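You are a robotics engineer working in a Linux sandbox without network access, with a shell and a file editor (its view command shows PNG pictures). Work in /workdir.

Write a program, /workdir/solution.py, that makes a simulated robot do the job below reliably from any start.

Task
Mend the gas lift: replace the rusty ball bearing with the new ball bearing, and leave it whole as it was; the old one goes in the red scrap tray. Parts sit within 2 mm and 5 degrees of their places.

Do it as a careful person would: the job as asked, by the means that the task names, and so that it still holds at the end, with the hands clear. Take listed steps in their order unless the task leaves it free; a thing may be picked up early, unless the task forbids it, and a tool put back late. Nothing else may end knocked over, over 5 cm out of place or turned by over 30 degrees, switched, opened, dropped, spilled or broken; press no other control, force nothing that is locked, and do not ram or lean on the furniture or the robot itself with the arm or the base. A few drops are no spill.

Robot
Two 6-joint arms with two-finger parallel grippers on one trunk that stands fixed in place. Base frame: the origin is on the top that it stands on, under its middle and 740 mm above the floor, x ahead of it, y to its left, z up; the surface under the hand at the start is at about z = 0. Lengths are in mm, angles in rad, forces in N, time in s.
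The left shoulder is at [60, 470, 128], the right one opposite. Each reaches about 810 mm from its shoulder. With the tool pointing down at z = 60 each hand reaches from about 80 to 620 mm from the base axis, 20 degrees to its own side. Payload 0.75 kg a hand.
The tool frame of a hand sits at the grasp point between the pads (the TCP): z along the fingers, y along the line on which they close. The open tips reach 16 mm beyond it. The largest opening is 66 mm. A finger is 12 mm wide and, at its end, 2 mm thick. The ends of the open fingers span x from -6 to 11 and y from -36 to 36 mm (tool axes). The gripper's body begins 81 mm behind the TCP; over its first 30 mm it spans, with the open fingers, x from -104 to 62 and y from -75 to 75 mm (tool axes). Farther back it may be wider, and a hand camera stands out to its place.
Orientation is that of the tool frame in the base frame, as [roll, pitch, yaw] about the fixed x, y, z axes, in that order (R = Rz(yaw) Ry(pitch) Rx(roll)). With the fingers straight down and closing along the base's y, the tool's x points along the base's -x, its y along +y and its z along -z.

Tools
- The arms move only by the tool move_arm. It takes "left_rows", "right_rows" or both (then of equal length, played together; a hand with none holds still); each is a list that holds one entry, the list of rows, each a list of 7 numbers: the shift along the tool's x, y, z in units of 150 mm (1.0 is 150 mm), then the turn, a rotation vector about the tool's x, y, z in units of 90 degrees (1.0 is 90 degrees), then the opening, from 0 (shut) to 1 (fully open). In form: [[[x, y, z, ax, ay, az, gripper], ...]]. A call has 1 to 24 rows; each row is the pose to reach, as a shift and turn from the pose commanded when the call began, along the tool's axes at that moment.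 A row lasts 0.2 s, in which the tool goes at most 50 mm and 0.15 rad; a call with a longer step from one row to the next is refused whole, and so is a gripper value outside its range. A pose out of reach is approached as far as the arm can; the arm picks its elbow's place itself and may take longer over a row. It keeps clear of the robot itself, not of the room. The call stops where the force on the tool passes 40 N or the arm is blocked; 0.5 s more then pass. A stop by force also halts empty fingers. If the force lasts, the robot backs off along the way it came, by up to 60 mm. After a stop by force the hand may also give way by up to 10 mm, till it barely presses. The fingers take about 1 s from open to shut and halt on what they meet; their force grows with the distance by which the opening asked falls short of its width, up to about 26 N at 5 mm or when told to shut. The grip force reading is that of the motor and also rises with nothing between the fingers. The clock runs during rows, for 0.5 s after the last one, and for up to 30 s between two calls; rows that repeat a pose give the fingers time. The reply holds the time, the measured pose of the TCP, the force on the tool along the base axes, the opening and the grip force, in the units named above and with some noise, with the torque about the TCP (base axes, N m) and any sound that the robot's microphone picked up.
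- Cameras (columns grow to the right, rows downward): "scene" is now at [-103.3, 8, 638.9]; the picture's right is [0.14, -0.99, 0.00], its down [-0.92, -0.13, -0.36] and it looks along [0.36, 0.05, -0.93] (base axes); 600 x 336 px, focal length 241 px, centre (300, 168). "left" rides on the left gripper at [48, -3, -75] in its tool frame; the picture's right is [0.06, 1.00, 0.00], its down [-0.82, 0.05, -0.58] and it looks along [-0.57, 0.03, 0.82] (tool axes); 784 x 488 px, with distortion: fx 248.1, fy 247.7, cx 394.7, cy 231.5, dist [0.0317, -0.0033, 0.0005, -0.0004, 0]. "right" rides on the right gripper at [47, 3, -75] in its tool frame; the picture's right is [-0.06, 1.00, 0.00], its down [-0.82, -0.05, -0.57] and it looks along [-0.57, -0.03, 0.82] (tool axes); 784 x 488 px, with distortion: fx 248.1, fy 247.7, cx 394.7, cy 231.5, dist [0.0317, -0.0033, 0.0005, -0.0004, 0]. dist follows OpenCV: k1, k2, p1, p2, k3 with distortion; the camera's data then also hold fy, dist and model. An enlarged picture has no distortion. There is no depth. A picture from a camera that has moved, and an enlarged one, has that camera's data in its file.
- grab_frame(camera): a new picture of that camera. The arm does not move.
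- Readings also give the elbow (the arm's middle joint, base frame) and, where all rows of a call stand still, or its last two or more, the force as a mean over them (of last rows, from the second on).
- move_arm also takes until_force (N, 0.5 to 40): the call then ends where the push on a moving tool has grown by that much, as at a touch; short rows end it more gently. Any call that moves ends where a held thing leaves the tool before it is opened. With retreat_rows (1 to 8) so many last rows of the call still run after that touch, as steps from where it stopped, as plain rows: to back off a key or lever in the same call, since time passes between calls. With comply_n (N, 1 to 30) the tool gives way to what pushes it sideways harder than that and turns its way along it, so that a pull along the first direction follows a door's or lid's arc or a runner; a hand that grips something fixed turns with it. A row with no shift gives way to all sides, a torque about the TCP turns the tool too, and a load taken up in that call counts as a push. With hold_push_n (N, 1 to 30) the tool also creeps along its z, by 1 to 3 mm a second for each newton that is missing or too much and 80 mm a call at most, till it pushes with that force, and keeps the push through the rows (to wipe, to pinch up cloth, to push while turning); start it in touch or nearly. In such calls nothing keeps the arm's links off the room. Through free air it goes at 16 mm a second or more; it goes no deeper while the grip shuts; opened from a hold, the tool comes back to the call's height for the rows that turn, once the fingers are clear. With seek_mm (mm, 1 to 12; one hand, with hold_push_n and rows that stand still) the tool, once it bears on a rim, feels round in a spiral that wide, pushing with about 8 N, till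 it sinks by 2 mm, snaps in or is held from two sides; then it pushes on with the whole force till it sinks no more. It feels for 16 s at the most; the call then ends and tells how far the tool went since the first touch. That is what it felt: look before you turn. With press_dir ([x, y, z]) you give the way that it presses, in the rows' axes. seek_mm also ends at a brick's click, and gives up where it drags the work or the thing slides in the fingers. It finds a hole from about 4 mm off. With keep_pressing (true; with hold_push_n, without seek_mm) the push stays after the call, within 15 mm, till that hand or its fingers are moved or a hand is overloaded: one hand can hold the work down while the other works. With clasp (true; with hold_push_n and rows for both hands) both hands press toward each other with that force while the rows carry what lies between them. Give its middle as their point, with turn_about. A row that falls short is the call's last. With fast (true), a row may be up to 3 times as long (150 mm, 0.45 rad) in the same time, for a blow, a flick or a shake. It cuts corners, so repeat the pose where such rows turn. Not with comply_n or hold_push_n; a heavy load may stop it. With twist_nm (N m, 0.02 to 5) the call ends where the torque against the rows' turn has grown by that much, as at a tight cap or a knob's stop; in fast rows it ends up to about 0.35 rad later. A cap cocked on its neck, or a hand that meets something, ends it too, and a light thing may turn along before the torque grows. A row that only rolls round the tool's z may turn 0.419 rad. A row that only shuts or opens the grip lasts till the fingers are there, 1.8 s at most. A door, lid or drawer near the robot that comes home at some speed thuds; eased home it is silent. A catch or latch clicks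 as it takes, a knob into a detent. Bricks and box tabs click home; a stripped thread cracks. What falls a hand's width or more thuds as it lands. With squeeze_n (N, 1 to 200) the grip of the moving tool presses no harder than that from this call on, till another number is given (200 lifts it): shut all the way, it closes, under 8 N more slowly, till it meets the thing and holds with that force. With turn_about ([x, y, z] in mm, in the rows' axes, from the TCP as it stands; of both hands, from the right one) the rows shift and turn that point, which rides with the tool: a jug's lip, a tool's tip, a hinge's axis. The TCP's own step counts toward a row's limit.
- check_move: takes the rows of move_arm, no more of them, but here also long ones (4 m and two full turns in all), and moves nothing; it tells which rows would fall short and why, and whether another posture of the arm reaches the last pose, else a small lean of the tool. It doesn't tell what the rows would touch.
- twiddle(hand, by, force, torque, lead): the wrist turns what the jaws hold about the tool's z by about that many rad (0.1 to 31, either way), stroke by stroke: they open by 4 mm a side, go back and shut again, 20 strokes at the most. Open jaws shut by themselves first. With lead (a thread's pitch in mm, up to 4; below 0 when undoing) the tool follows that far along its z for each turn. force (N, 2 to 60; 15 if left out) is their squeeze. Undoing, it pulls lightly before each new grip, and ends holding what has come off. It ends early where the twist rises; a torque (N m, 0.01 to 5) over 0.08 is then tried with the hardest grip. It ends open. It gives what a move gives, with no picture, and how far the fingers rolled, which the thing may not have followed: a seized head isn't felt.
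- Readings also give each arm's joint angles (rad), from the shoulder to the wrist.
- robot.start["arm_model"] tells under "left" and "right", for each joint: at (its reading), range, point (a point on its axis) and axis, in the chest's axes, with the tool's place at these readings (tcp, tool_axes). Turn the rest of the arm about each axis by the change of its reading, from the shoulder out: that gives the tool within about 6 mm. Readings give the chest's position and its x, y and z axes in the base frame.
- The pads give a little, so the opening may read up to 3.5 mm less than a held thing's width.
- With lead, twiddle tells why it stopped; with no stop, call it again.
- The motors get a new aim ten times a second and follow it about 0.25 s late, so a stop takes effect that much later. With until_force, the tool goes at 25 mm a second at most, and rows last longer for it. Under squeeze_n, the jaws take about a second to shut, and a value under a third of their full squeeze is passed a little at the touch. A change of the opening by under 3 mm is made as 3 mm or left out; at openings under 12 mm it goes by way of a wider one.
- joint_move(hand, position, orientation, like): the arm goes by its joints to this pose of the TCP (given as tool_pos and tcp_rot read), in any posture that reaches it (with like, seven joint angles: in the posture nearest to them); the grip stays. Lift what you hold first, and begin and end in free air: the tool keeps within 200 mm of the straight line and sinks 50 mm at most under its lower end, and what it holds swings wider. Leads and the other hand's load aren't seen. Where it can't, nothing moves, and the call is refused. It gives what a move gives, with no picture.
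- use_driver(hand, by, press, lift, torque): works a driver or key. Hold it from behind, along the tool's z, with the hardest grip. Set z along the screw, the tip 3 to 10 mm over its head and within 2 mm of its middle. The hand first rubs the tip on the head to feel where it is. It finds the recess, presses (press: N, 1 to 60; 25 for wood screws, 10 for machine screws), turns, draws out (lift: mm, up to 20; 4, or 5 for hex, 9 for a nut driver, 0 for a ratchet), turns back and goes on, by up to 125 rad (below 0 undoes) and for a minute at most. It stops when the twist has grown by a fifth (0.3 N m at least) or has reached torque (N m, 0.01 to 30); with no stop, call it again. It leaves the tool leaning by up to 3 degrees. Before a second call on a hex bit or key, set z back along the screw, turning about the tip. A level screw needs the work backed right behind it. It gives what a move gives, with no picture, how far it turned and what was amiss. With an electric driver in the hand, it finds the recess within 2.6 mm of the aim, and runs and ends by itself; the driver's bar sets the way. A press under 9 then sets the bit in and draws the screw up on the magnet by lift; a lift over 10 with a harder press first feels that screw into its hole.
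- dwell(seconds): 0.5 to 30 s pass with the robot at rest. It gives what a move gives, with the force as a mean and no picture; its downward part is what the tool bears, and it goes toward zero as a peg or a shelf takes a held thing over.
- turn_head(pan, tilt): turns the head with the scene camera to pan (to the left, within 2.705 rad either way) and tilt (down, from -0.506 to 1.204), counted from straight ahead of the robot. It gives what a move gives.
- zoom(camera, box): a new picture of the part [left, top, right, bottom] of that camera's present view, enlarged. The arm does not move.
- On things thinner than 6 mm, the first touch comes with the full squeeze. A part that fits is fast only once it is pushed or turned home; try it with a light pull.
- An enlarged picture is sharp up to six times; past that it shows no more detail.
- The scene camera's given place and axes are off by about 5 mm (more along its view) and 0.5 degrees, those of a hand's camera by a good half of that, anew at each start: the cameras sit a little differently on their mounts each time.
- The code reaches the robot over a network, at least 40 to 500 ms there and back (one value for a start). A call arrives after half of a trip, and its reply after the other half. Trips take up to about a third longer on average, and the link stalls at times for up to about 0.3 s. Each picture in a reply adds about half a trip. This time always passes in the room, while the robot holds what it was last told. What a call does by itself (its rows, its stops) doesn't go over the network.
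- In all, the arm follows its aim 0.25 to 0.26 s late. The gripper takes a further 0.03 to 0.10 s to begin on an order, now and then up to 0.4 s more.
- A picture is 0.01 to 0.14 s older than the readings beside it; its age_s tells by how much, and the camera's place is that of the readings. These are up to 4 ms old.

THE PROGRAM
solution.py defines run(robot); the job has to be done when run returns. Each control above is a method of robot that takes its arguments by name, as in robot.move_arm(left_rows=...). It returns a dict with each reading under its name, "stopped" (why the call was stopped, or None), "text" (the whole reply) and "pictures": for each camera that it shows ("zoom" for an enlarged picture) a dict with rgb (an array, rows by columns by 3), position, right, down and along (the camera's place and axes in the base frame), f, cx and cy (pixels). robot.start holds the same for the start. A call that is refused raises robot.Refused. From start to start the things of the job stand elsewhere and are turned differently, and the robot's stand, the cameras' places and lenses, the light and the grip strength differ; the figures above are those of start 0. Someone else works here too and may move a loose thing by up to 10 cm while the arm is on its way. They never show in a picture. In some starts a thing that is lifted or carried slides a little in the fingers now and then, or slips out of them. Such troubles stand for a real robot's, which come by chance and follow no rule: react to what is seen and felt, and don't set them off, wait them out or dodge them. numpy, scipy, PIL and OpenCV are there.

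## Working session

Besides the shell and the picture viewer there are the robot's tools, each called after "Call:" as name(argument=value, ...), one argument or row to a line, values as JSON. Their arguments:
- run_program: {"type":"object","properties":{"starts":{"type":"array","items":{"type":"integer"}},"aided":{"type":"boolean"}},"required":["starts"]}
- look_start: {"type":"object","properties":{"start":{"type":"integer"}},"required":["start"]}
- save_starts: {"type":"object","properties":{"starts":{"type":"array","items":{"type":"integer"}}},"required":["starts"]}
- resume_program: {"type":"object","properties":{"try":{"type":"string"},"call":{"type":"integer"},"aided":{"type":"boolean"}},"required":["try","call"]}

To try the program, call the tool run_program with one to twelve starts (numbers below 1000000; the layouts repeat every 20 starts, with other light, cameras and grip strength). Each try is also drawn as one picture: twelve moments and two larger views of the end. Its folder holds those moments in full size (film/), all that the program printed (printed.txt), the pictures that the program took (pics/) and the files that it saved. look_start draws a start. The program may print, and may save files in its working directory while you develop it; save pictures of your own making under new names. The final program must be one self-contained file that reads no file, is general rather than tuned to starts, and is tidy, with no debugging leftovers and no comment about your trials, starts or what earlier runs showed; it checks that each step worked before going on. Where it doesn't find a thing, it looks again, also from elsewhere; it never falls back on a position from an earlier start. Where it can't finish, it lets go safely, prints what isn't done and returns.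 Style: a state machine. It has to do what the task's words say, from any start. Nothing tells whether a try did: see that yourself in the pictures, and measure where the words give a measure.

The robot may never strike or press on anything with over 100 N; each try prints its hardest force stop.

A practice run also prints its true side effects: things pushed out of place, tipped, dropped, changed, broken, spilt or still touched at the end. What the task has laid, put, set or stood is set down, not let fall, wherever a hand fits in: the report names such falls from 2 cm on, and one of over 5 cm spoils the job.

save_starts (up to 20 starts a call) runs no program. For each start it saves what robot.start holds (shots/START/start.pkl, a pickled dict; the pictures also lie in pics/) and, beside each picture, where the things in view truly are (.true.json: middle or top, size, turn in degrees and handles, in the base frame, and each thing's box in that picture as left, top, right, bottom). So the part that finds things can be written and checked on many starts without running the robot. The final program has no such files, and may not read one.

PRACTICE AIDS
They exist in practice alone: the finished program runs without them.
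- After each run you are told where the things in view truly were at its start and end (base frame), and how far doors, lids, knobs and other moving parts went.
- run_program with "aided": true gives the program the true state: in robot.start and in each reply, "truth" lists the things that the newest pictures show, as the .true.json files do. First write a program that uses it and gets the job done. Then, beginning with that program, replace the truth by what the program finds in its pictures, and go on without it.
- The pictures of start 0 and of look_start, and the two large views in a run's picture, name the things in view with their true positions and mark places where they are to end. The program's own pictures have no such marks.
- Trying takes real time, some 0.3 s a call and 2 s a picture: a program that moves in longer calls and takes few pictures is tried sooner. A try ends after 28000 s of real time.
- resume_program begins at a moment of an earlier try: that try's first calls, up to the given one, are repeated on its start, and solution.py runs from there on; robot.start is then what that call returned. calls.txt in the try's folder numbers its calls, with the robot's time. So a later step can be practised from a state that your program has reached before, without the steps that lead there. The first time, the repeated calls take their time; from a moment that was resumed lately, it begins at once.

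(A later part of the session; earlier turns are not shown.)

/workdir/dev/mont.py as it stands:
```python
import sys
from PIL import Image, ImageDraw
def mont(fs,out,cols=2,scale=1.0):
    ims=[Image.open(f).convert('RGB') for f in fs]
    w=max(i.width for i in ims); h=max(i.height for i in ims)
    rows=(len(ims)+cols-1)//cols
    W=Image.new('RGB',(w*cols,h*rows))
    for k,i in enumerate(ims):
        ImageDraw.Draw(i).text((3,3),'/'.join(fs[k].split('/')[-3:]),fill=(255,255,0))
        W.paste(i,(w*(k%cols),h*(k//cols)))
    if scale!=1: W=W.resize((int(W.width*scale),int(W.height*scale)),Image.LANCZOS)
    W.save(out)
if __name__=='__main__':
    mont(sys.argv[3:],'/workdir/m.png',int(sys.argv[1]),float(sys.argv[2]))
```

Call:
run_program(
  starts=[1,2,6,13],
  aided=true,
)

```text
start 1: the program ran to its end; ended at 47 s after 48 calls; force stops 0; side effects: none; picture: runs/007_start1/film.png
truly, at the start (base frame, mm): gas lift stand middle [204.0, -151.0, 79.0], turned -124.0 degrees; new ball bearing middle [204.0, 125.0, 27.0], turned -89.0 degrees; lift column middle [204.0, -151.0, 88.0], turned -124.0 degrees; brass end washer middle [204.0, -151.0, 143.0], turned -124.0 degrees; retaining cap middle [204.0, -151.0, 156.0], turned -124.0 degrees; scrap tray top [236.0, 268.0, 4.0], turned -87.0 degrees; gas lift leaflet middle [473.0, 53.0, 133.0], turned -94.0 degrees; red scrap tray middle [236.0, 268.0, 18.0], turned -87.0 degrees; bearing board middle [255.0, 76.0, 14.0], turned -89.0 degrees
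truly, at the end (base frame, mm): gas lift stand middle [204.0, -151.0, 79.0], turned -124.0 degrees; new ball bearing middle [204.0, 125.0, 27.0], turned -89.0 degrees; lift column middle [204.0, -151.0, 88.0], turned -124.0 degrees; brass end washer middle [204.0, -151.0, 143.0], turned -124.0 degrees; retaining cap middle [204.0, -151.0, 156.0], turned -124.0 degrees; scrap tray top [236.0, 268.0, 4.0], turned -87.0 degrees; bearing board middle [255.0, 76.0, 14.0], turned -89.0 degrees; gas lift leaflet middle [473.0, 53.0, 133.0], turned -94.0 degrees; red scrap tray middle [236.0, 268.0, 18.0], turned -87.0 degrees
-> err [-0.2  0.4  0.2] [ 0.11 -0.06 -0.  ] F [-0.1, 1.6, -1.9] open 26.0 None t 9.9 real 0.8 []
go [300.2 469.8 323.8] -> err [-0.3 -0.1  0.1] [-0.06 -0.06  0.  ] F [-0.2, -0.3, 0.1] open 66.0 None t 11.8 real 0.9 []
go [ 204. -151.  300.] -> err [ 1.8  1.2 -2.9] [-0.65 -0.05 -0.41] F [2.6, 5.8, 3.0] open 66.0 None t 14.4 real 1.2 []
go [ 204. -151.  260.] -> err [ 1.5  1.2 -1.9] [-0.66  0.07 -0.18] F [2.7, 6.0, 2.7] open 66.0 None t 16.1 real 0.8 []
go [ 204. -151.  220.] -> err [ 1.4  0.3 -2.1] [-0.55  0.02 -0.07] F [2.2, 5.5, 2.3] open 66.0 None t 18.1 real 0.7 []
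go [ 204. -151.  190.] -> err [ 1.5 -0.3  1.5] [-0.13 -0.29 -0.01] F [2.4, 3.8, 2.7] open 66.0 None t 19.6 real 0.6 []
go [ 204. -151.  175.] -> err [ 1.2 -0.5  4.8] [ 0.34 -0.5  -0.01] F [0.5, 0.8, 2.7] open 66.0 None t 21.1 real 0.5 []
go [ 208. -151.  175.] -> err [-1.8 -0.5  2.3] [ 0.1  -0.33 -0.13] F [-0.6, -0.7, 0.6] open 66.0 None t 22.6 real 0.5 []
go [ 200. -151.  175.] -> err [2.2 0.1 0.5] [-0.13 -0.29 -0.01] F [1.7, 2.5, 2.2] open 66.0 None t 24.1 real 0.6 []
go [ 204. -147.  175.] -> err [-1.4 -3.2 -0.7] [-0.36 -0.25 -0.01] F [-1.7, -4.3, -2.3] open 66.0 None t 25.6 real 0.5 []
go [ 204. -155.  175.] -> err [-1.   1.7 -2.1] [-0.65 -0.18 -0.12] F [1.3, 5.5, -0.5] open 66.0 None t 27.1 real 0.6 []
go [ 204. -151.  190.] -> err [-0.8 -2.3 -5.8] [-1.01 -0.02 -0.12] F [-0.1, -0.9, -3.1] open 66.0 None t 28.6 real 0.6 []
go [ 204. -151.  220.] -> err [-0.1 -1.5 -7.7] [-1.15  0.1  -0.12] F [-0.8, -0.4, -2.3] open 66.0 None t 30.1 real 0.6 []
go [ 204. -151.  260.] -> err [ 0.  -1.  -5.4] [-0.89 -0.01 -0.18] F [-0.1, -2.2, -3.0] open 66.0 None t 31.8 real 0.7 []
go [254.  75. 260.] -> err [-10.5 -57.1  -0.9] [-1.81  0.39 -1.52] F [-1.4, -4.4, -0.2] open 66.0 None t 34.6 real 1.0 []
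go [254.  75. 200.] -> err [-10.2 -55.7  -9.9] [-2.62  0.69 -1.35] F [4.7, 11.8, 2.3] open 66.0 None t 36.6 real 0.8 []
go [254.  75. 140.] -> err [-11.1 -58.   -9.5] [-2.8   0.69 -1.24] F [4.8, 9.7, 0.7] open 66.0 None t 38.5 real 0.9 []
go [254.  75.  90.] -> err [-11.5 -59.4   1.3] [-1.62  0.25 -1.24] F [1.8, 2.7, 2.3] open 66.0 None t 40.2 real 0.7 []
go [254.  75.  60.] -> err [-11.8 -59.4   4.2] [-1.19  0.1  -1.19] F [0.3, 0.3, 2.6] open 66.0 None t 42.0 real 0.7 []
go [254.  75. 140.] -> err [-12.6 -61.  -14.3] [-3.05  0.84 -1.23] F [-0.1, 0.2, -2.3] open 66.0 None t 43.9 real 0.8 []
go [254.  75. 260.] -> err [-11.1 -56.4  -1.7] [-1.45  0.2  -1.42] F [-2.1, -5.5, -2.1] open 66.0 None t 46.2 real 0.9 []

start 2: the program ran to its end; ended at 34 s after 48 calls; force stops 0; side effects: none; picture: runs/007_start2/film.png
truly, at the start (base frame, mm): gas lift stand middle [104.0, -193.0, 79.0], turned -129.0 degrees; new ball bearing middle [152.0, 75.0, 27.0], turned -92.0 degrees; lift column middle [104.0, -193.0, 88.0], turned -129.0 degrees; brass end washer middle [104.0, -193.0, 143.0], turned -129.0 degrees; retaining cap middle [104.0, -193.0, 156.0], turned -129.0 degrees; scrap tray top [180.0, 228.0, 4.0], turned -96.0 degrees; gas lift leaflet middle [415.0, -28.0, 133.0], turned -88.0 degrees; red scrap tray middle [180.0, 228.0, 18.0], turned -96.0 degrees
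truly, at the end (base frame, mm): gas lift stand middle [104.0, -193.0, 79.0], turned -129.0 degrees; new ball bearing middle [152.0, 75.0, 27.0], turned -92.0 degrees; lift column middle [104.0, -193.0, 88.0], turned -129.0 degrees; brass end washer middle [104.0, -193.0, 143.0], turned -129.0 degrees; retaining cap middle [104.0, -193.0, 156.0], turned -129.0 degrees; scrap tray top [180.0, 228.0, 4.0], turned -96.0 degrees; bearing board middle [200.0, 23.0, 14.0], turned -92.0 degrees; gas lift leaflet middle [415.0, -28.0, 133.0], turned -88.0 degrees; red scrap tray middle [180.0, 228.0, 18.0], turned -96.0 degrees
0.5 471.1 324. ] -> err [ 0.4 -0.2  0.1] [-0.   -0.11 -0.  ] F [1.0, 0.5, 1.0] open 25.9 None t 7.5 real 0.8 []
go [300.5 471.1 324. ] -> err [-0.5 -0.2  0.2] [0.   0.06 0.  ] F [-1.5, -0.2, -1.8] open 65.9 None t 8.8 real 0.5 []
go [ 104. -193.  300.] -> err [ 1.3 -3.2 -2. ] [-0.8  -0.6  -0.66] F [-0.3, -3.6, -3.0] open 65.9 None t 11.7 real 1.2 []
go [ 104. -193.  260.] -> err [ 1.6  1.6 -0.6] [-0.8  -0.6  -0.55] F [0.7, 4.2, 1.8] open 65.9 None t 12.8 real 0.7 []
go [ 104. -193.  220.] -> err [ 1.2  0.6 -0.9] [-0.79 -0.6  -0.38] F [1.0, 3.4, 1.6] open 65.9 None t 14.0 real 0.6 []
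go [ 104. -193.  190.] -> err [1.1 0.  2.2] [-0.23 -0.69 -0.27] F [0.4, 0.6, 2.0] open 65.9 None t 14.9 real 0.4 []
go [ 104. -193.  175.] -> err [ 0.9 -0.6  2.5] [-0.   -0.73 -0.21] F [-0.5, -0.2, 1.1] open 65.9 None t 15.9 real 0.4 []
go [ 108. -193.  175.] -> err [-0.6 -0.4  1.1] [-0.11 -0.71 -0.04] F [-0.8, -0.7, 1.5] open 65.9 None t 16.9 real 0.4 []
go [ 100. -193.  175.] -> err [ 3.1 -0.4 -0.1] [-0.34 -0.68 -0.09] F [0.2, 2.2, 1.0] open 65.9 None t 17.8 real 0.4 []
go [ 104. -189.  175.] -> err [-0.8 -3.1 -1.7] [-0.67 -0.57 -0.09] F [-1.3, -3.8, -2.0] open 65.9 None t 18.8 real 0.5 []
go [ 104. -197.  175.] -> err [-0.3  1.5 -1.9] [-0.67 -0.57  0.02] F [-1.0, 4.0, 1.2] open 65.9 None t 19.8 real 0.4 []
go [ 104. -193.  190.] -> err [-0.2 -2.5 -6. ] [-1.18 -0.48 -0.09] F [-0.9, -1.1, -3.1] open 65.9 None t 20.7 real 0.4 []
go [ 104. -193.  220.] -> err [ 0.2 -1.6 -7.6] [-1.42 -0.5  -0.14] F [-0.5, 0.0, -2.9] open 65.9 None t 21.7 real 0.4 []
go [ 104. -193.  260.] -> err [ 0.6 -1.5 -6. ] [-1.3  -0.52 -0.26] F [-1.2, -0.8, -2.0] open 65.9 None t 22.9 real 0.5 []
go [202.  25. 260.] -> err [-2.1 -0.3 -3. ] [-1.04 -0.51  0.62] F [-2.8, -8.7, -4.4] open 65.9 None t 25.2 real 1.0 []
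go [202.  25. 200.] -> err [ -1.    2.6 -12.1] [-1.7  -0.33  0.63] F [4.1, 9.4, 2.6] open 65.9 None t 26.6 real 0.6 []
go [202.  25. 140.] -> err [-1.2  1.6 -8.2] [-1.37 -0.42  0.63] F [1.0, 6.6, 0.8] open 65.9 None t 27.9 real 0.7 []
go [202.  25.  90.] -> err [-1.1  1.1  1.9] [-0.28 -0.79  0.61] F [-0.4, 1.3, 1.8] open 65.9 None t 29.1 real 0.6 []
go [202.  25.  60.] -> err [-1.1  1.8  2.2] [-0.21 -0.75  0.56] F [0.1, 0.8, 1.7] open 65.9 None t 30.3 real 0.5 []
go [202.  25. 140.] -> err [ -1.2  -1.8 -16.9] [-2.14 -0.2   0.35] F [0.2, 0.2, -3.0] open 65.9 None t 31.6 real 0.8 []
go [202.  25. 260.] -> err [-0.2 -0.3 -2.9] [-0.79 -0.46 -0.17] F [-3.1, -9.7, -4.2] open 65.9 None t 33.4 real 0.9 []

start 6: the program ran to its end; ended at 37 s after 48 calls; force stops 0; side effects: none; picture: runs/007_start6/film.png
truly, at the start (base frame, mm): gas lift stand middle [155.0, -330.0, 79.0], turned -89.0 degrees; new ball bearing middle [189.0, -17.0, 27.0], turned -81.0 degrees; lift column middle [155.0, -330.0, 88.0], turned -89.0 degrees; brass end washer middle [155.0, -330.0, 143.0], turned -89.0 degrees; retaining cap middle [155.0, -330.0, 156.0], turned -89.0 degrees; scrap tray top [237.0, 181.0, 4.0], turned -74.0 degrees; gas lift leaflet middle [477.0, -90.0, 133.0], turned -88.0 degrees; red scrap tray middle [237.0, 181.0, 18.0], turned -74.0 degrees
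truly, at the end (base frame, mm): gas lift stand middle [155.0, -330.0, 79.0], turned -89.0 degrees; new ball bearing middle [189.0, -17.0, 27.0], turned -81.0 degrees; lift column middle [155.0, -330.0, 88.0], turned -89.0 degrees; brass end washer middle [155.0, -330.0, 143.0], turned -89.0 degrees; retaining cap middle [155.0, -330.0, 156.0], turned -89.0 degrees; scrap tray top [237.0, 181.0, 4.0], turned -74.0 degrees; bearing board middle [246.0, -59.0, 14.0], turned -81.0 degrees; gas lift leaflet middle [477.0, -90.0, 133.0], turned -88.0 degrees; red scrap tray middle [237.0, 181.0, 18.0], turned -74.0 degrees
.9 real 0.5 []
go [299.9 470.  323.7] -> err [-0.2 -0.1 -0.1] [0.   0.06 0.  ] F [-1.8, -0.2, -2.6] open 26.0 None t 8.0 real 1.0 []
go [299.9 470.  323.7] -> err [ 0.2  0.1 -0.1] [0. 0. 0.] F [0.9, 0.9, 0.5] open 66.0 None t 9.7 real 0.7 []
go [ 155. -330.  300.] -> err [1.5 0.4 0.1] [-0.37 -0.76  0.06] F [2.2, 1.6, 2.6] open 66.0 None t 12.0 real 1.0 []
go [ 155. -330.  260.] -> err [ 0.5 -0.5  0.8] [-0.44 -0.65  0.17] F [1.8, 1.7, 2.3] open 66.0 None t 13.3 real 0.5 []
go [ 155. -330.  220.] -> err [0.5 0.2 1.5] [-0.5  -0.74  0.29] F [1.3, 2.2, 2.3] open 66.0 None t 14.6 real 0.6 []
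go [ 155. -330.  190.] -> err [-0.1 -0.3  1.6] [-0.31 -0.87  0.34] F [1.4, 1.4, 2.2] open 66.0 None t 15.7 real 0.5 []
go [ 155. -330.  175.] -> err [-0.1  0.1  2.1] [-0.17 -0.97  0.4 ] F [-0.4, 1.0, 2.1] open 66.0 None t 16.8 real 0.6 []
go [ 159. -330.  175.] -> err [-1.5 -0.3  0.3] [-0.36 -0.84  0.23] F [-0.5, -0.1, 0.5] open 66.0 None t 17.8 real 0.5 []
go [ 151. -330.  175.] -> err [ 2.2 -0.5  0.2] [-0.31 -0.87  0.06] F [2.1, 1.1, 1.7] open 66.0 None t 18.9 real 0.5 []
go [ 155. -326.  175.] -> err [-1.2 -3.6 -1.9] [-0.74 -0.58  0.17] F [-2.0, -2.1, -2.4] open 66.0 None t 20.0 real 0.4 []
go [ 155. -334.  175.] -> err [0.3 0.7 1. ] [-0.31 -0.87  0.28] F [1.3, 2.4, 1.0] open 66.0 None t 21.1 real 0.5 []
go [ 155. -330.  190.] -> err [ 0.6 -2.7 -3.6] [-0.69 -0.61  0.  ] F [-0.1, -3.5, -2.6] open 66.0 None t 22.2 real 0.5 []
go [ 155. -330.  220.] -> err [ 0.3 -3.5 -5.9] [-0.93 -0.45 -0.11] F [1.2, -0.1, -2.5] open 66.0 None t 23.3 real 0.4 []
go [ 155. -330.  260.] -> err [ 0.3 -2.  -5.3] [-0.69 -0.61 -0.06] F [0.5, -2.4, -2.8] open 66.0 None t 24.6 real 0.5 []
go [239. -67. 260.] -> err [ 0.5 -3.4 -3.4] [-1.11 -0.23 -0.7 ] F [-2.6, -5.0, -4.0] open 66.0 None t 27.4 real 1.1 []
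go [239. -67. 200.] -> err [ 0.9 -0.3 -7.6] [-1.52 -0.17 -0.31] F [2.5, 5.7, 1.7] open 66.0 None t 28.9 real 0.6 []
go [239. -67. 140.] -> err [-0.5 -0.8  0.6] [-0.5  -0.56 -0.03] F [-0.4, 0.9, 2.1] open 66.0 None t 30.4 real 0.6 []
go [239. -67.  90.] -> err [-0.8 -0.7  1.3] [-0.5  -0.56  0.2 ] F [-0.2, -0.1, 2.5] open 66.0 None t 31.7 real 0.7 []
go [239. -67.  60.] -> err [-1.8 -1.4  1.1] [-0.48 -0.51  0.27] F [0.7, 1.9, 1.6] open 66.0 None t 33.0 real 0.5 []
go [239. -67. 140.] -> err [ -1.4  -4.6 -13.9] [-2.1   0.08 -0.02] F [-0.1, 1.2, -2.8] open 66.0 None t 34.5 real 0.7 []
go [239. -67. 260.] -> err [ 1.4 -1.8 -9.9] [-1.62 -0.12 -0.6 ] F [-2.0, -2.5, -2.4] open 66.0 None t 36.4 real 0.8 []

start 13: the program ran to its end; ended at 33 s after 48 calls; force stops 0; side effects: none; picture: runs/007_start13/film.png
truly, at the start (base frame, mm): gas lift stand middle [233.0, -194.0, 79.0], turned -134.0 degrees; new ball bearing middle [200.0, 79.0, 27.0], turned -83.0 degrees; lift column middle [233.0, -194.0, 88.0], turned -134.0 degrees; brass end washer middle [233.0, -194.0, 143.0], turned -134.0 degrees; retaining cap middle [233.0, -194.0, 156.0], turned -134.0 degrees; scrap tray top [181.0, 273.0, 4.0], turned -82.0 degrees; red scrap tray middle [181.0, 273.0, 18.0], turned -82.0 degrees
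truly, at the end (base frame, mm): gas lift stand middle [233.0, -194.0, 79.0], turned -134.0 degrees; new ball bearing middle [200.0, 79.0, 27.0], turned -83.0 degrees; lift column middle [233.0, -194.0, 88.0], turned -134.0 degrees; brass end washer middle [233.0, -194.0, 143.0], turned -134.0 degrees; retaining cap middle [233.0, -194.0, 156.0], turned -134.0 degrees; scrap tray top [181.0, 273.0, 4.0], turned -82.0 degrees; bearing board middle [256.0, 36.0, 14.0], turned -83.0 degrees; gas lift leaflet middle [476.0, 28.0, 133.0], turned -89.0 degrees; red scrap tray middle [181.0, 273.0, 18.0], turned -82.0 degrees
24.1] -> err [-0.1  0.2  0. ] [-0.    0.    0.13] F [1.3, -0.1, 0.1] open 26.0 None t 7.4 real 0.8 []
go [300.2 470.9 324.1] -> err [ 0.3  0.2 -0.1] [-0.   -0.11 -0.  ] F [0.6, -1.4, 0.9] open 66.0 None t 8.8 real 0.8 []
go [ 233. -194.  300.] -> err [ 0.  -3.  -3.1] [-0.71 -0.27 -0.7 ] F [-2.3, -4.3, -3.0] open 66.0 None t 11.0 real 1.0 []
go [ 233. -194.  260.] -> err [ 2.4  0.7 -2.6] [-1.   -0.08 -0.53] F [3.8, 4.9, 2.3] open 66.0 None t 12.2 real 0.5 []
go [ 233. -194.  220.] -> err [ 2.3  1.3 -1. ] [-0.91 -0.15 -0.3 ] F [2.6, 4.0, 1.3] open 66.0 None t 13.3 real 0.5 []
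go [ 233. -194.  190.] -> err [2.1 1.4 3.1] [-0.42 -0.45 -0.19] F [0.2, 1.0, 1.5] open 66.0 None t 14.3 real 0.5 []
go [ 233. -194.  175.] -> err [1.8 1.2 3.5] [-0.18 -0.61 -0.25] F [0.2, 0.0, 2.0] open 66.0 None t 15.3 real 0.4 []
go [ 237. -194.  175.] -> err [-0.6  0.6  1.4] [-0.23 -0.58 -0.02] F [-0.5, -0.6, 1.1] open 66.0 None t 16.3 real 0.5 []
go [ 229. -194.  175.] -> err [ 4.   0.2 -1.8] [-0.66 -0.3  -0.19] F [3.8, 3.5, 1.0] open 66.0 None t 17.2 real 0.4 []
go [ 233. -190.  175.] -> err [ 0.  -3.4 -1. ] [-0.57 -0.36 -0.19] F [-1.5, -3.9, -2.2] open 66.0 None t 18.2 real 0.5 []
go [ 233. -198.  175.] -> err [ 0.8  2.3 -2.8] [-0.76 -0.24 -0.01] F [2.0, 4.9, 1.8] open 66.0 None t 19.2 real 0.5 []
go [ 233. -194.  190.] -> err [ 0.6 -2.4 -7.5] [-1.34  0.13 -0.01] F [-0.1, -0.5, -2.2] open 66.0 None t 20.2 real 0.5 []
go [ 233. -194.  220.] -> err [ 1.2 -1.8 -7.8] [-1.34  0.13 -0.13] F [0.7, -0.3, -2.0] open 66.0 None t 21.2 real 0.4 []
go [ 233. -194.  260.] -> err [ 1.4 -1.5 -6.3] [-1.24  0.07 -0.24] F [-0.3, -0.8, -2.4] open 66.0 None t 22.3 real 0.5 []
go [250.  29. 260.] -> err [ 1.4 -9.3 -4. ] [-1.2  -0.24 -1.11] F [-1.0, -4.8, -0.9] open 66.0 None t 24.9 real 1.0 []
go [250.  29. 200.] -> err [  1.   -9.2 -14. ] [-2.1  -0.02 -0.6 ] F [4.3, 10.6, 2.5] open 66.0 None t 26.2 real 0.6 []
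go [250.  29. 140.] -> err [ -0.3 -11.4 -12.8] [-1.99 -0.07 -0.43] F [3.3, 8.9, -0.5] open 66.0 None t 27.6 real 0.8 []
go [250.  29.  90.] -> err [ -1.1 -11.6   0.1] [-0.63 -0.53 -0.21] F [-0.1, 0.6, 1.4] open 66.0 None t 28.8 real 0.6 []
go [250.  29.  60.] -> err [ -1.  -10.8   0.3] [-0.58 -0.55 -0.15] F [-0.1, 0.4, 2.1] open 66.0 None t 30.0 real 0.6 []
go [250.  29. 140.] -> err [ -1.4 -14.2 -20.1] [-2.58  0.16 -0.43] F [0.2, 0.5, -2.7] open 66.0 None t 31.4 real 0.8 []
go [250.  29. 260.] -> err [  0.5 -11.   -4.9] [-1.07 -0.23 -0.94] F [-2.8, -7.2, -4.3] open 66.0 None t 33.2 real 0.9 []
```

```bash
cd /workdir; head -1 runs/007_start*/printed.txt; f(){ ls runs/$1/pics/*zoom.png | sed -n "$2p"; }; python3 dev/mont.py 3 0.8 $(f 007_start1 1) $(f 007_start1 2) $(f 007_start2 3) $(f 007_start6 1) $(f 007_start13 4) $(f 007_start2 5) $(f 007_start6 7) $(f 007_start13 9) $(f 007_start2 18) $(f 007_start6 19) $(f 007_start13 20) $(f 007_start2 21)
```

```text
==> runs/007_start1/printed.txt <==
[('left', (488, 784, 3), 248.1), ('right', (488, 784, 3), 248.1)]

==> runs/007_start13/printed.txt <==
[('left', (488, 784, 3), 248.1), ('right', (488, 784, 3), 248.1)]

==> runs/007_start2/printed.txt <==
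[('left', (488, 784, 3), 248.1), ('right', (488, 784, 3), 248.1)]

==> runs/007_start6/printed.txt <==
[('left', (488, 784, 3), 248.1), ('right', (488, 784, 3), 248.1)]
```

View /workdir/m.png

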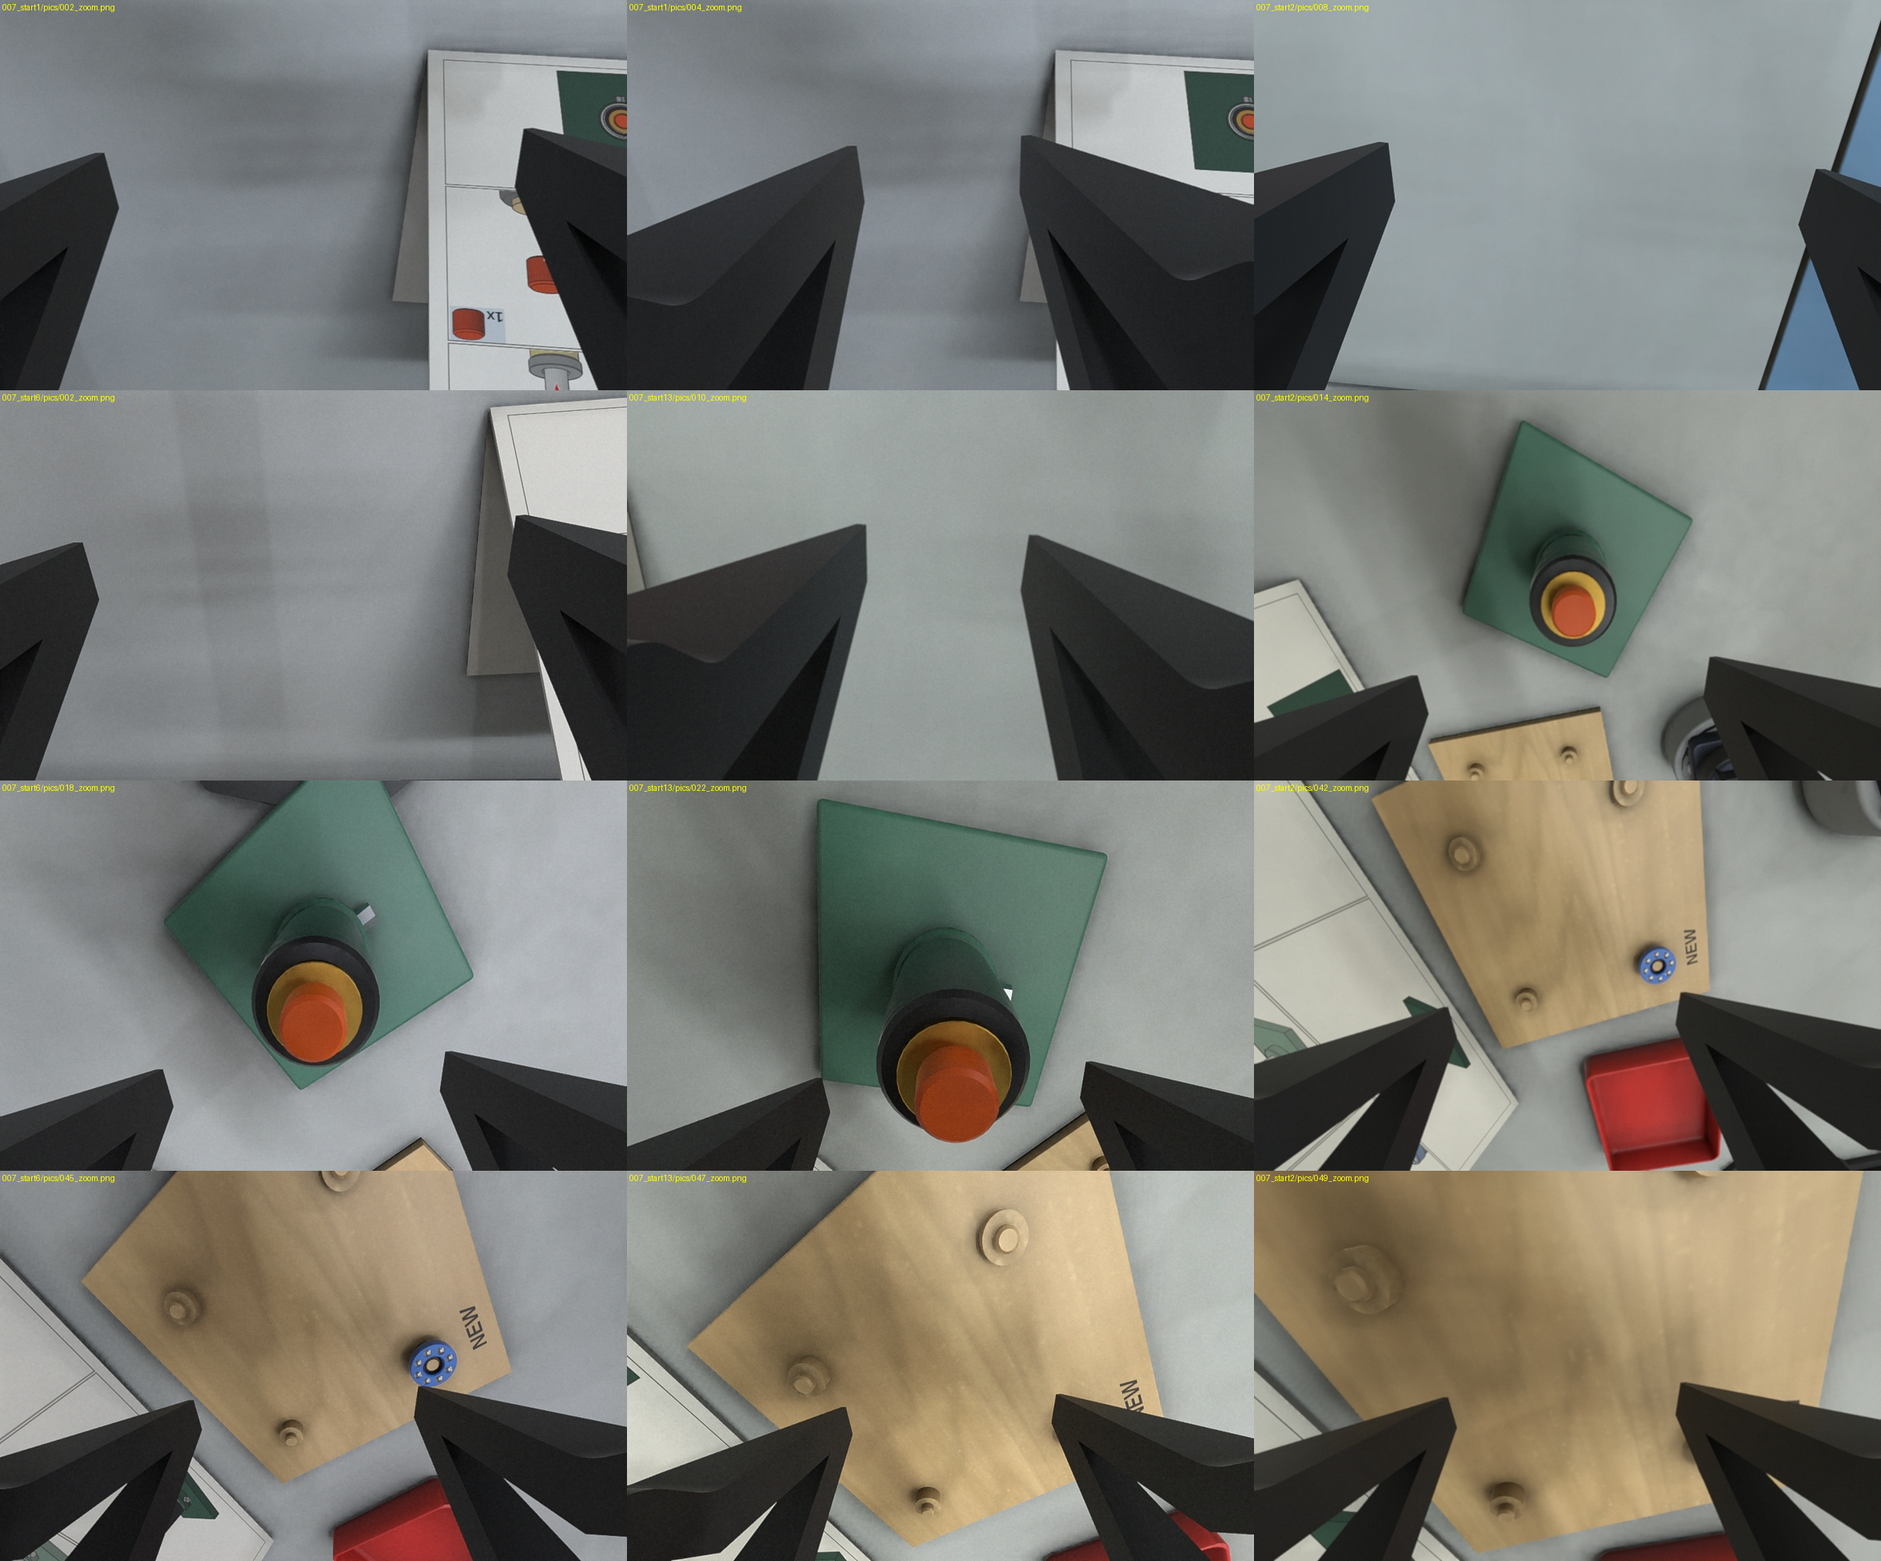

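```bash
cd /workdir; cat > dev/fing.py <<'E'
import numpy as np, pickle, cv2, glob
from scipy.optimize import least_squares
from scipy.spatial.transform import Rotation as Rot
np.set_printoptions(precision=2,suppress=True,linewidth=200)
D=[]
for ri,run in enumerate(sorted(glob.glob('runs/007_*'))):
    for p in pickle.load(open(run+'/log.pkl','rb')):
        if p['tag']!='finger': continue
        g=cv2.GaussianBlur(p['rgb'].astype(np.float32).max(2),(0,0),0.8)
        m=(g<85).astype(np.uint8)
        m=cv2.morphologyEx(m,cv2.MORPH_OPEN,np.ones((3,3)))
        n,lab=cv2.connectedComponents(m)
        out={}
        for side,seed in ((-1,(3,480)),(1,(780,440))):
            l=lab[seed[1],seed[0]]
            if l==0: continue
            c=max(cv2.findContours((lab==l).astype(np.uint8),cv2.RETR_EXTERNAL,cv2.CHAIN_APPROX_NONE)[0],key=len)
            ap=cv2.approxPolyDP(c,1.5,True)[:,0]
            out[side]=ap
        A=np.array([p['right'],p['down'],p['along']])@p['tR']  # tool->cam
        o=p['tR'].T@(p['position']-p['tcp'])
        print(run,p['hand'],p['opening'],o, Rot.from_matrix(A.T).as_euler('xyz',degrees=True))
        for s in out: print('    ',s,out[s].tolist())
E
python3 dev/fing.py | cut -c1-200
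```

```text
runs/007_start1 right 66.0 [ 48.03   2.54 -74.98] [-35.16  -0.01  93.47]
     -1 [[128, 191], [113, 193], [0, 230], [0, 487], [73, 487], [147, 263], [147, 255]]
     1 [[697, 89], [706, 167], [701, 169], [669, 161], [655, 162], [644, 234], [748, 487], [783, 487], [783, 174], [774, 173], [763, 168], [756, 162], [750, 151], [750, 143], [753, 137], [758, 132], [
runs/007_start1 right 26.0 [ 47.93   2.54 -74.98] [-35.13  -0.04  93.47]
     -1 [[286, 183], [271, 184], [0, 294], [0, 487], [251, 487], [296, 253]]
     1 [[532, 72], [518, 117], [512, 168], [493, 170], [491, 244], [501, 289], [488, 340], [485, 375], [490, 380], [500, 383], [510, 390], [514, 388], [514, 396], [519, 398], [515, 399], [514, 403], [
runs/007_start1 left 66.0 [ 46.71  -3.58 -76.26] [-35.12   0.02  86.65]
     -1 [[116, 166], [102, 165], [12, 185], [2, 185], [0, 182], [0, 487], [25, 486], [126, 243], [127, 234]]
     1 [[783, 135], [749, 227], [658, 197], [646, 197], [628, 268], [680, 423], [659, 487], [666, 487], [684, 439], [701, 487], [783, 487], [783, 238], [758, 229], [778, 172], [783, 164]]
runs/007_start1 left 26.0 [ 46.69  -3.69 -76.13] [-35.06  -0.    86.57]
     -1 [[279, 175], [268, 174], [15, 253], [9, 252], [5, 220], [0, 214], [0, 230], [5, 255], [0, 257], [0, 487], [220, 487], [282, 247]]
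     1 [[783, 119], [725, 281], [502, 189], [488, 189], [479, 262], [522, 487], [783, 487], [783, 305], [734, 284], [777, 159], [783, 147]]
runs/007_start13 right 66.0 [ 47.38   2.35 -75.13] [-35.13   0.09  93.47]
     -1 [[163, 207], [153, 207], [0, 263], [0, 487], [116, 487], [180, 274]]
     1 [[772, 21], [761, 51], [740, 157], [738, 185], [728, 186], [685, 176], [672, 176], [660, 246], [724, 399], [719, 429], [723, 433], [737, 432], [740, 435], [762, 487], [783, 487], [783, 197], [7
runs/007_start13 right 26.0 [ 47.38   2.37 -75.13] [-35.11   0.13  93.47]
     -1 [[314, 198], [305, 198], [0, 337], [0, 487], [286, 487], [323, 267]]
     1 [[775, 21], [771, 22], [766, 33], [755, 72], [740, 148], [734, 200], [724, 246], [717, 246], [527, 185], [515, 186], [512, 255], [576, 487], [783, 487], [783, 158], [781, 157], [783, 156], [783
runs/007_start13 left 66.0 [ 46.36  -2.49 -75.95] [-35.13   0.06  86.53]
     -1 [[138, 160], [125, 159], [0, 185], [0, 487], [45, 486], [147, 232]]
     1 [[658, 191], [642, 246], [640, 261], [716, 487], [783, 487], [783, 227], [676, 193]]
runs/007_start13 left 26.0 [ 46.32  -2.49 -75.96] [-35.14   0.13  86.63]
     -1 [[297, 169], [286, 168], [51, 241], [28, 247], [22, 245], [20, 250], [0, 255], [0, 487], [237, 487], [299, 238]]
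     1 [[503, 182], [493, 254], [539, 487], [783, 487], [783, 289], [517, 183]]
runs/007_start2 right 65.9 [ 47.15   2.41 -74.8 ] [-35.21  -0.05  93.49]
     -1 [[104, 184], [87, 185], [0, 212], [0, 487], [44, 487], [125, 258]]
     1 [[666, 149], [654, 227], [699, 331], [705, 354], [712, 362], [764, 486], [783, 487], [783, 168], [678, 148]]
runs/007_start2 right 25.9 [ 46.95   1.98 -74.99] [-35.14   0.03  93.46]
     -1 [[269, 173], [254, 175], [0, 271], [0, 487], [234, 487], [282, 252], [271, 175]]
     1 [[542, 44], [538, 90], [538, 164], [530, 165], [505, 158], [492, 159], [490, 237], [538, 431], [547, 455], [555, 487], [783, 487], [783, 238], [695, 213], [691, 209], [673, 207], [572, 178], [5
runs/007_start2 left 65.9 [ 47.52  -1.52 -76.04] [-35.18   0.    86.67]
     -1 [[166, 179], [154, 178], [0, 217], [0, 487], [88, 487], [175, 252]]
     1 [[783, 30], [722, 212], [720, 214], [703, 212], [681, 279], [690, 309], [631, 487], [638, 487], [686, 344], [695, 323], [698, 326], [757, 487], [783, 487], [783, 234], [731, 217], [739, 187], [
runs/007_start2 left 25.9 [ 47.67  -1.7  -76.44] [-35.18  -0.04  86.62]
     -1 [[331, 189], [319, 188], [0, 306], [0, 487], [282, 487], [331, 259]]
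     1 [[783, 20], [702, 261], [558, 204], [543, 203], [530, 273], [579, 487], [783, 487], [783, 294], [711, 265], [769, 87], [783, 52]]
runs/007_start6 right 66.0 [ 47.16   3.33 -75.16] [-35.12  -0.06  93.3 ]
     -1 [[103, 191], [89, 191], [0, 218], [0, 487], [43, 487], [122, 266], [122, 256]]
     1 [[610, 26], [605, 38], [602, 75], [598, 94], [599, 104], [592, 168], [592, 186], [583, 253], [582, 287], [579, 297], [580, 306], [576, 323], [577, 331], [574, 356], [580, 361], [575, 366], [579
runs/007_start6 right 26.0 [ 47.26   2.93 -75.16] [-35.17  -0.09  93.31]
     -1 [[264, 181], [249, 182], [0, 276], [0, 487], [227, 487], [276, 254]]
     1 [[610, 26], [605, 41], [602, 79], [599, 91], [592, 193], [589, 195], [490, 166], [478, 168], [477, 242], [537, 483], [536, 486], [509, 487], [783, 487], [783, 254], [651, 215], [646, 211], [613
runs/007_start6 left 66.0 [ 47.81  -2.24 -75.95] [-35.16   0.02  86.5 ]
     -1 [[147, 153], [136, 152], [0, 181], [0, 487], [55, 487], [157, 226]]
     1 [[681, 183], [661, 248], [663, 262], [744, 487], [783, 487], [783, 212], [691, 184]]
runs/007_start6 left 26.0 [ 47.74  -2.24 -76.01] [-35.08  -0.02  86.52]
     -1 [[309, 162], [297, 162], [0, 253], [0, 303], [8, 304], [0, 305], [0, 487], [252, 487], [311, 235], [311, 180]]
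     1 [[658, 0], [614, 202], [609, 204], [532, 175], [521, 176], [511, 238], [511, 250], [557, 458], [551, 487], [556, 487], [558, 478], [561, 480], [563, 487], [783, 487], [783, 268], [635, 214], [6
```

```bash
cd /workdir; cat > dev/fing2.py <<'E'
import numpy as np, pickle, cv2, glob
from scipy.optimize import least_squares
from scipy.ndimage import map_coordinates
np.set_printoptions(precision=2,suppress=True,linewidth=200)
D=[]
for ri,run in enumerate(sorted(glob.glob('runs/007_*'))):
    for p in pickle.load(open(run+'/log.pkl','rb')):
        if p['tag']!='finger': continue
        p['g']=cv2.GaussianBlur(p['rgb'].astype(np.float32).mean(2),(0,0),1.0)
        p['A']=np.array([p['right'],p['down'],p['along']])@p['tR']
        p['o']=p['tR'].T@(p['position']-p['tcp'])
        p['k']=2*ri+(p['hand']=='left')
        D.append(p)
def proj(p,P,off):
    X=(P-p['o']-off)@p['A'].T
    return X[:,:2]/X[:,2:]*p['f']+[p['cx']-.5,p['cy']-.5]
# outline: O2 (outer, 20 mm back), O1 outer tip corner, B, C, C2 (inner far edge 20 mm back)
def model(g,s,op):
    bx,cx,by,z,ox,oy,c2x,c2y,th=g
    P=np.array([[ox,oy,z-15],[bx,by+th,z],[bx,by,z],[cx,by,z],[c2x,by+c2y,z-25]])
    P[:,1]=s*(P[:,1]+op/2); return P
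g=np.array([6,-6,0,16,11,8,-6,0,2.]); offs=np.zeros((8,3))
T=np.linspace(.15,.85,8)[:,None]
for reach in (30,20,10,5,3,3):
    obs=[]
    for p in D:
        for s in (-1,1):
            uv=proj(p,model(g,s,p['opening']),offs[p['k']])
            for e in (0,1,2,3):
                if e==1 and reach>5: continue
                a,b=uv[e],uv[e+1]; n=np.array([b[1]-a[1],a[0]-b[0]]); n/=np.linalg.norm(n); n*=-s  # outward
                for t in (T if e!=1 else T[3:5]):
                    q=a+(b-a)*t; ss=np.arange(-reach-1,reach+1.1,.5)
                    pts=q+ss[:,None]*n
                    if pts.min()<0 or pts[:,0].max()>783 or pts[:,1].max()>487: continue
                    v=map_coordinates(p['g'],pts[:,::-1].T,order=1); d=np.gradient(v)*(v<110)
                    i=d[1:-1].argmax()+1
                    if d[i]<4: continue
                    d=np.gradient(v); den=d[i-1]-2*d[i]+d[i+1]
                    sub=np.clip(.5*(d[i-1]-d[i+1])/den,-1,1) if den<0 else 0
                    obs.append((p,s,e,q+(ss[i]+.5*sub)*n))
    def res(x):
        g=x[:9]; o=x[9:].reshape(8,3); r=[]; C={}
        for p,s,e,q in obs:
            key=(id(p),s)
            if key not in C: C[key]=proj(p,model(g,s,p['opening']),o[p['k']])
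            a,b=C[key][e],C[key][e+1]; d=(b-a)/np.linalg.norm(b-a); r.append(d[0]*(q-a)[1]-d[1]*(q-a)[0])
        return np.r_[r,o.ravel()/3]
    s=least_squares(res,np.r_[g,offs.ravel()],loss='soft_l1',f_scale=1)
    g=s.x[:9]; offs=s.x[9:].reshape(8,3)
    print(reach,len(obs),np.median(abs(s.fun)),g)
print(offs)
E
python3 dev/fing2.py
```

```text
30 638 0.6373368056513902 [  8.58  -1.05  -0.06  15.41  12.19   7.68 -10.14   2.46   3.12]
20 735 0.47677251019765876 [  8.91  -0.95  -0.09  15.5   12.     8.54 -10.02   2.54   2.05]
10 749 0.49412074072819756 [  8.91  -0.87  -0.1   15.38  12.02   8.6  -10.02   2.57   2.39]
5 812 0.5067358094232441 [  9.2   -0.87  -0.1   15.38  11.82   9.18 -10.03   2.57   1.49]
3 809 0.5021595281196995 [  9.18  -0.86  -0.1   15.39  11.81   9.18 -10.03   2.56   1.55]
3 809 0.5032567343373774 [  9.19  -0.86  -0.1   15.38  11.81   9.2  -10.03   2.57   1.55]
[[-0.37  0.05 -1.9 ]
 [ 1.04  2.02  0.52]
 [ 3.43 -3.12 -3.94]
 [ 1.4  -1.33 -2.  ]
 [-2.95  1.07  3.42]
 [ 0.72 -6.48  2.8 ]
 [-1.31  1.45  1.18]
 [-1.79 -3.38 -0.26]]
```

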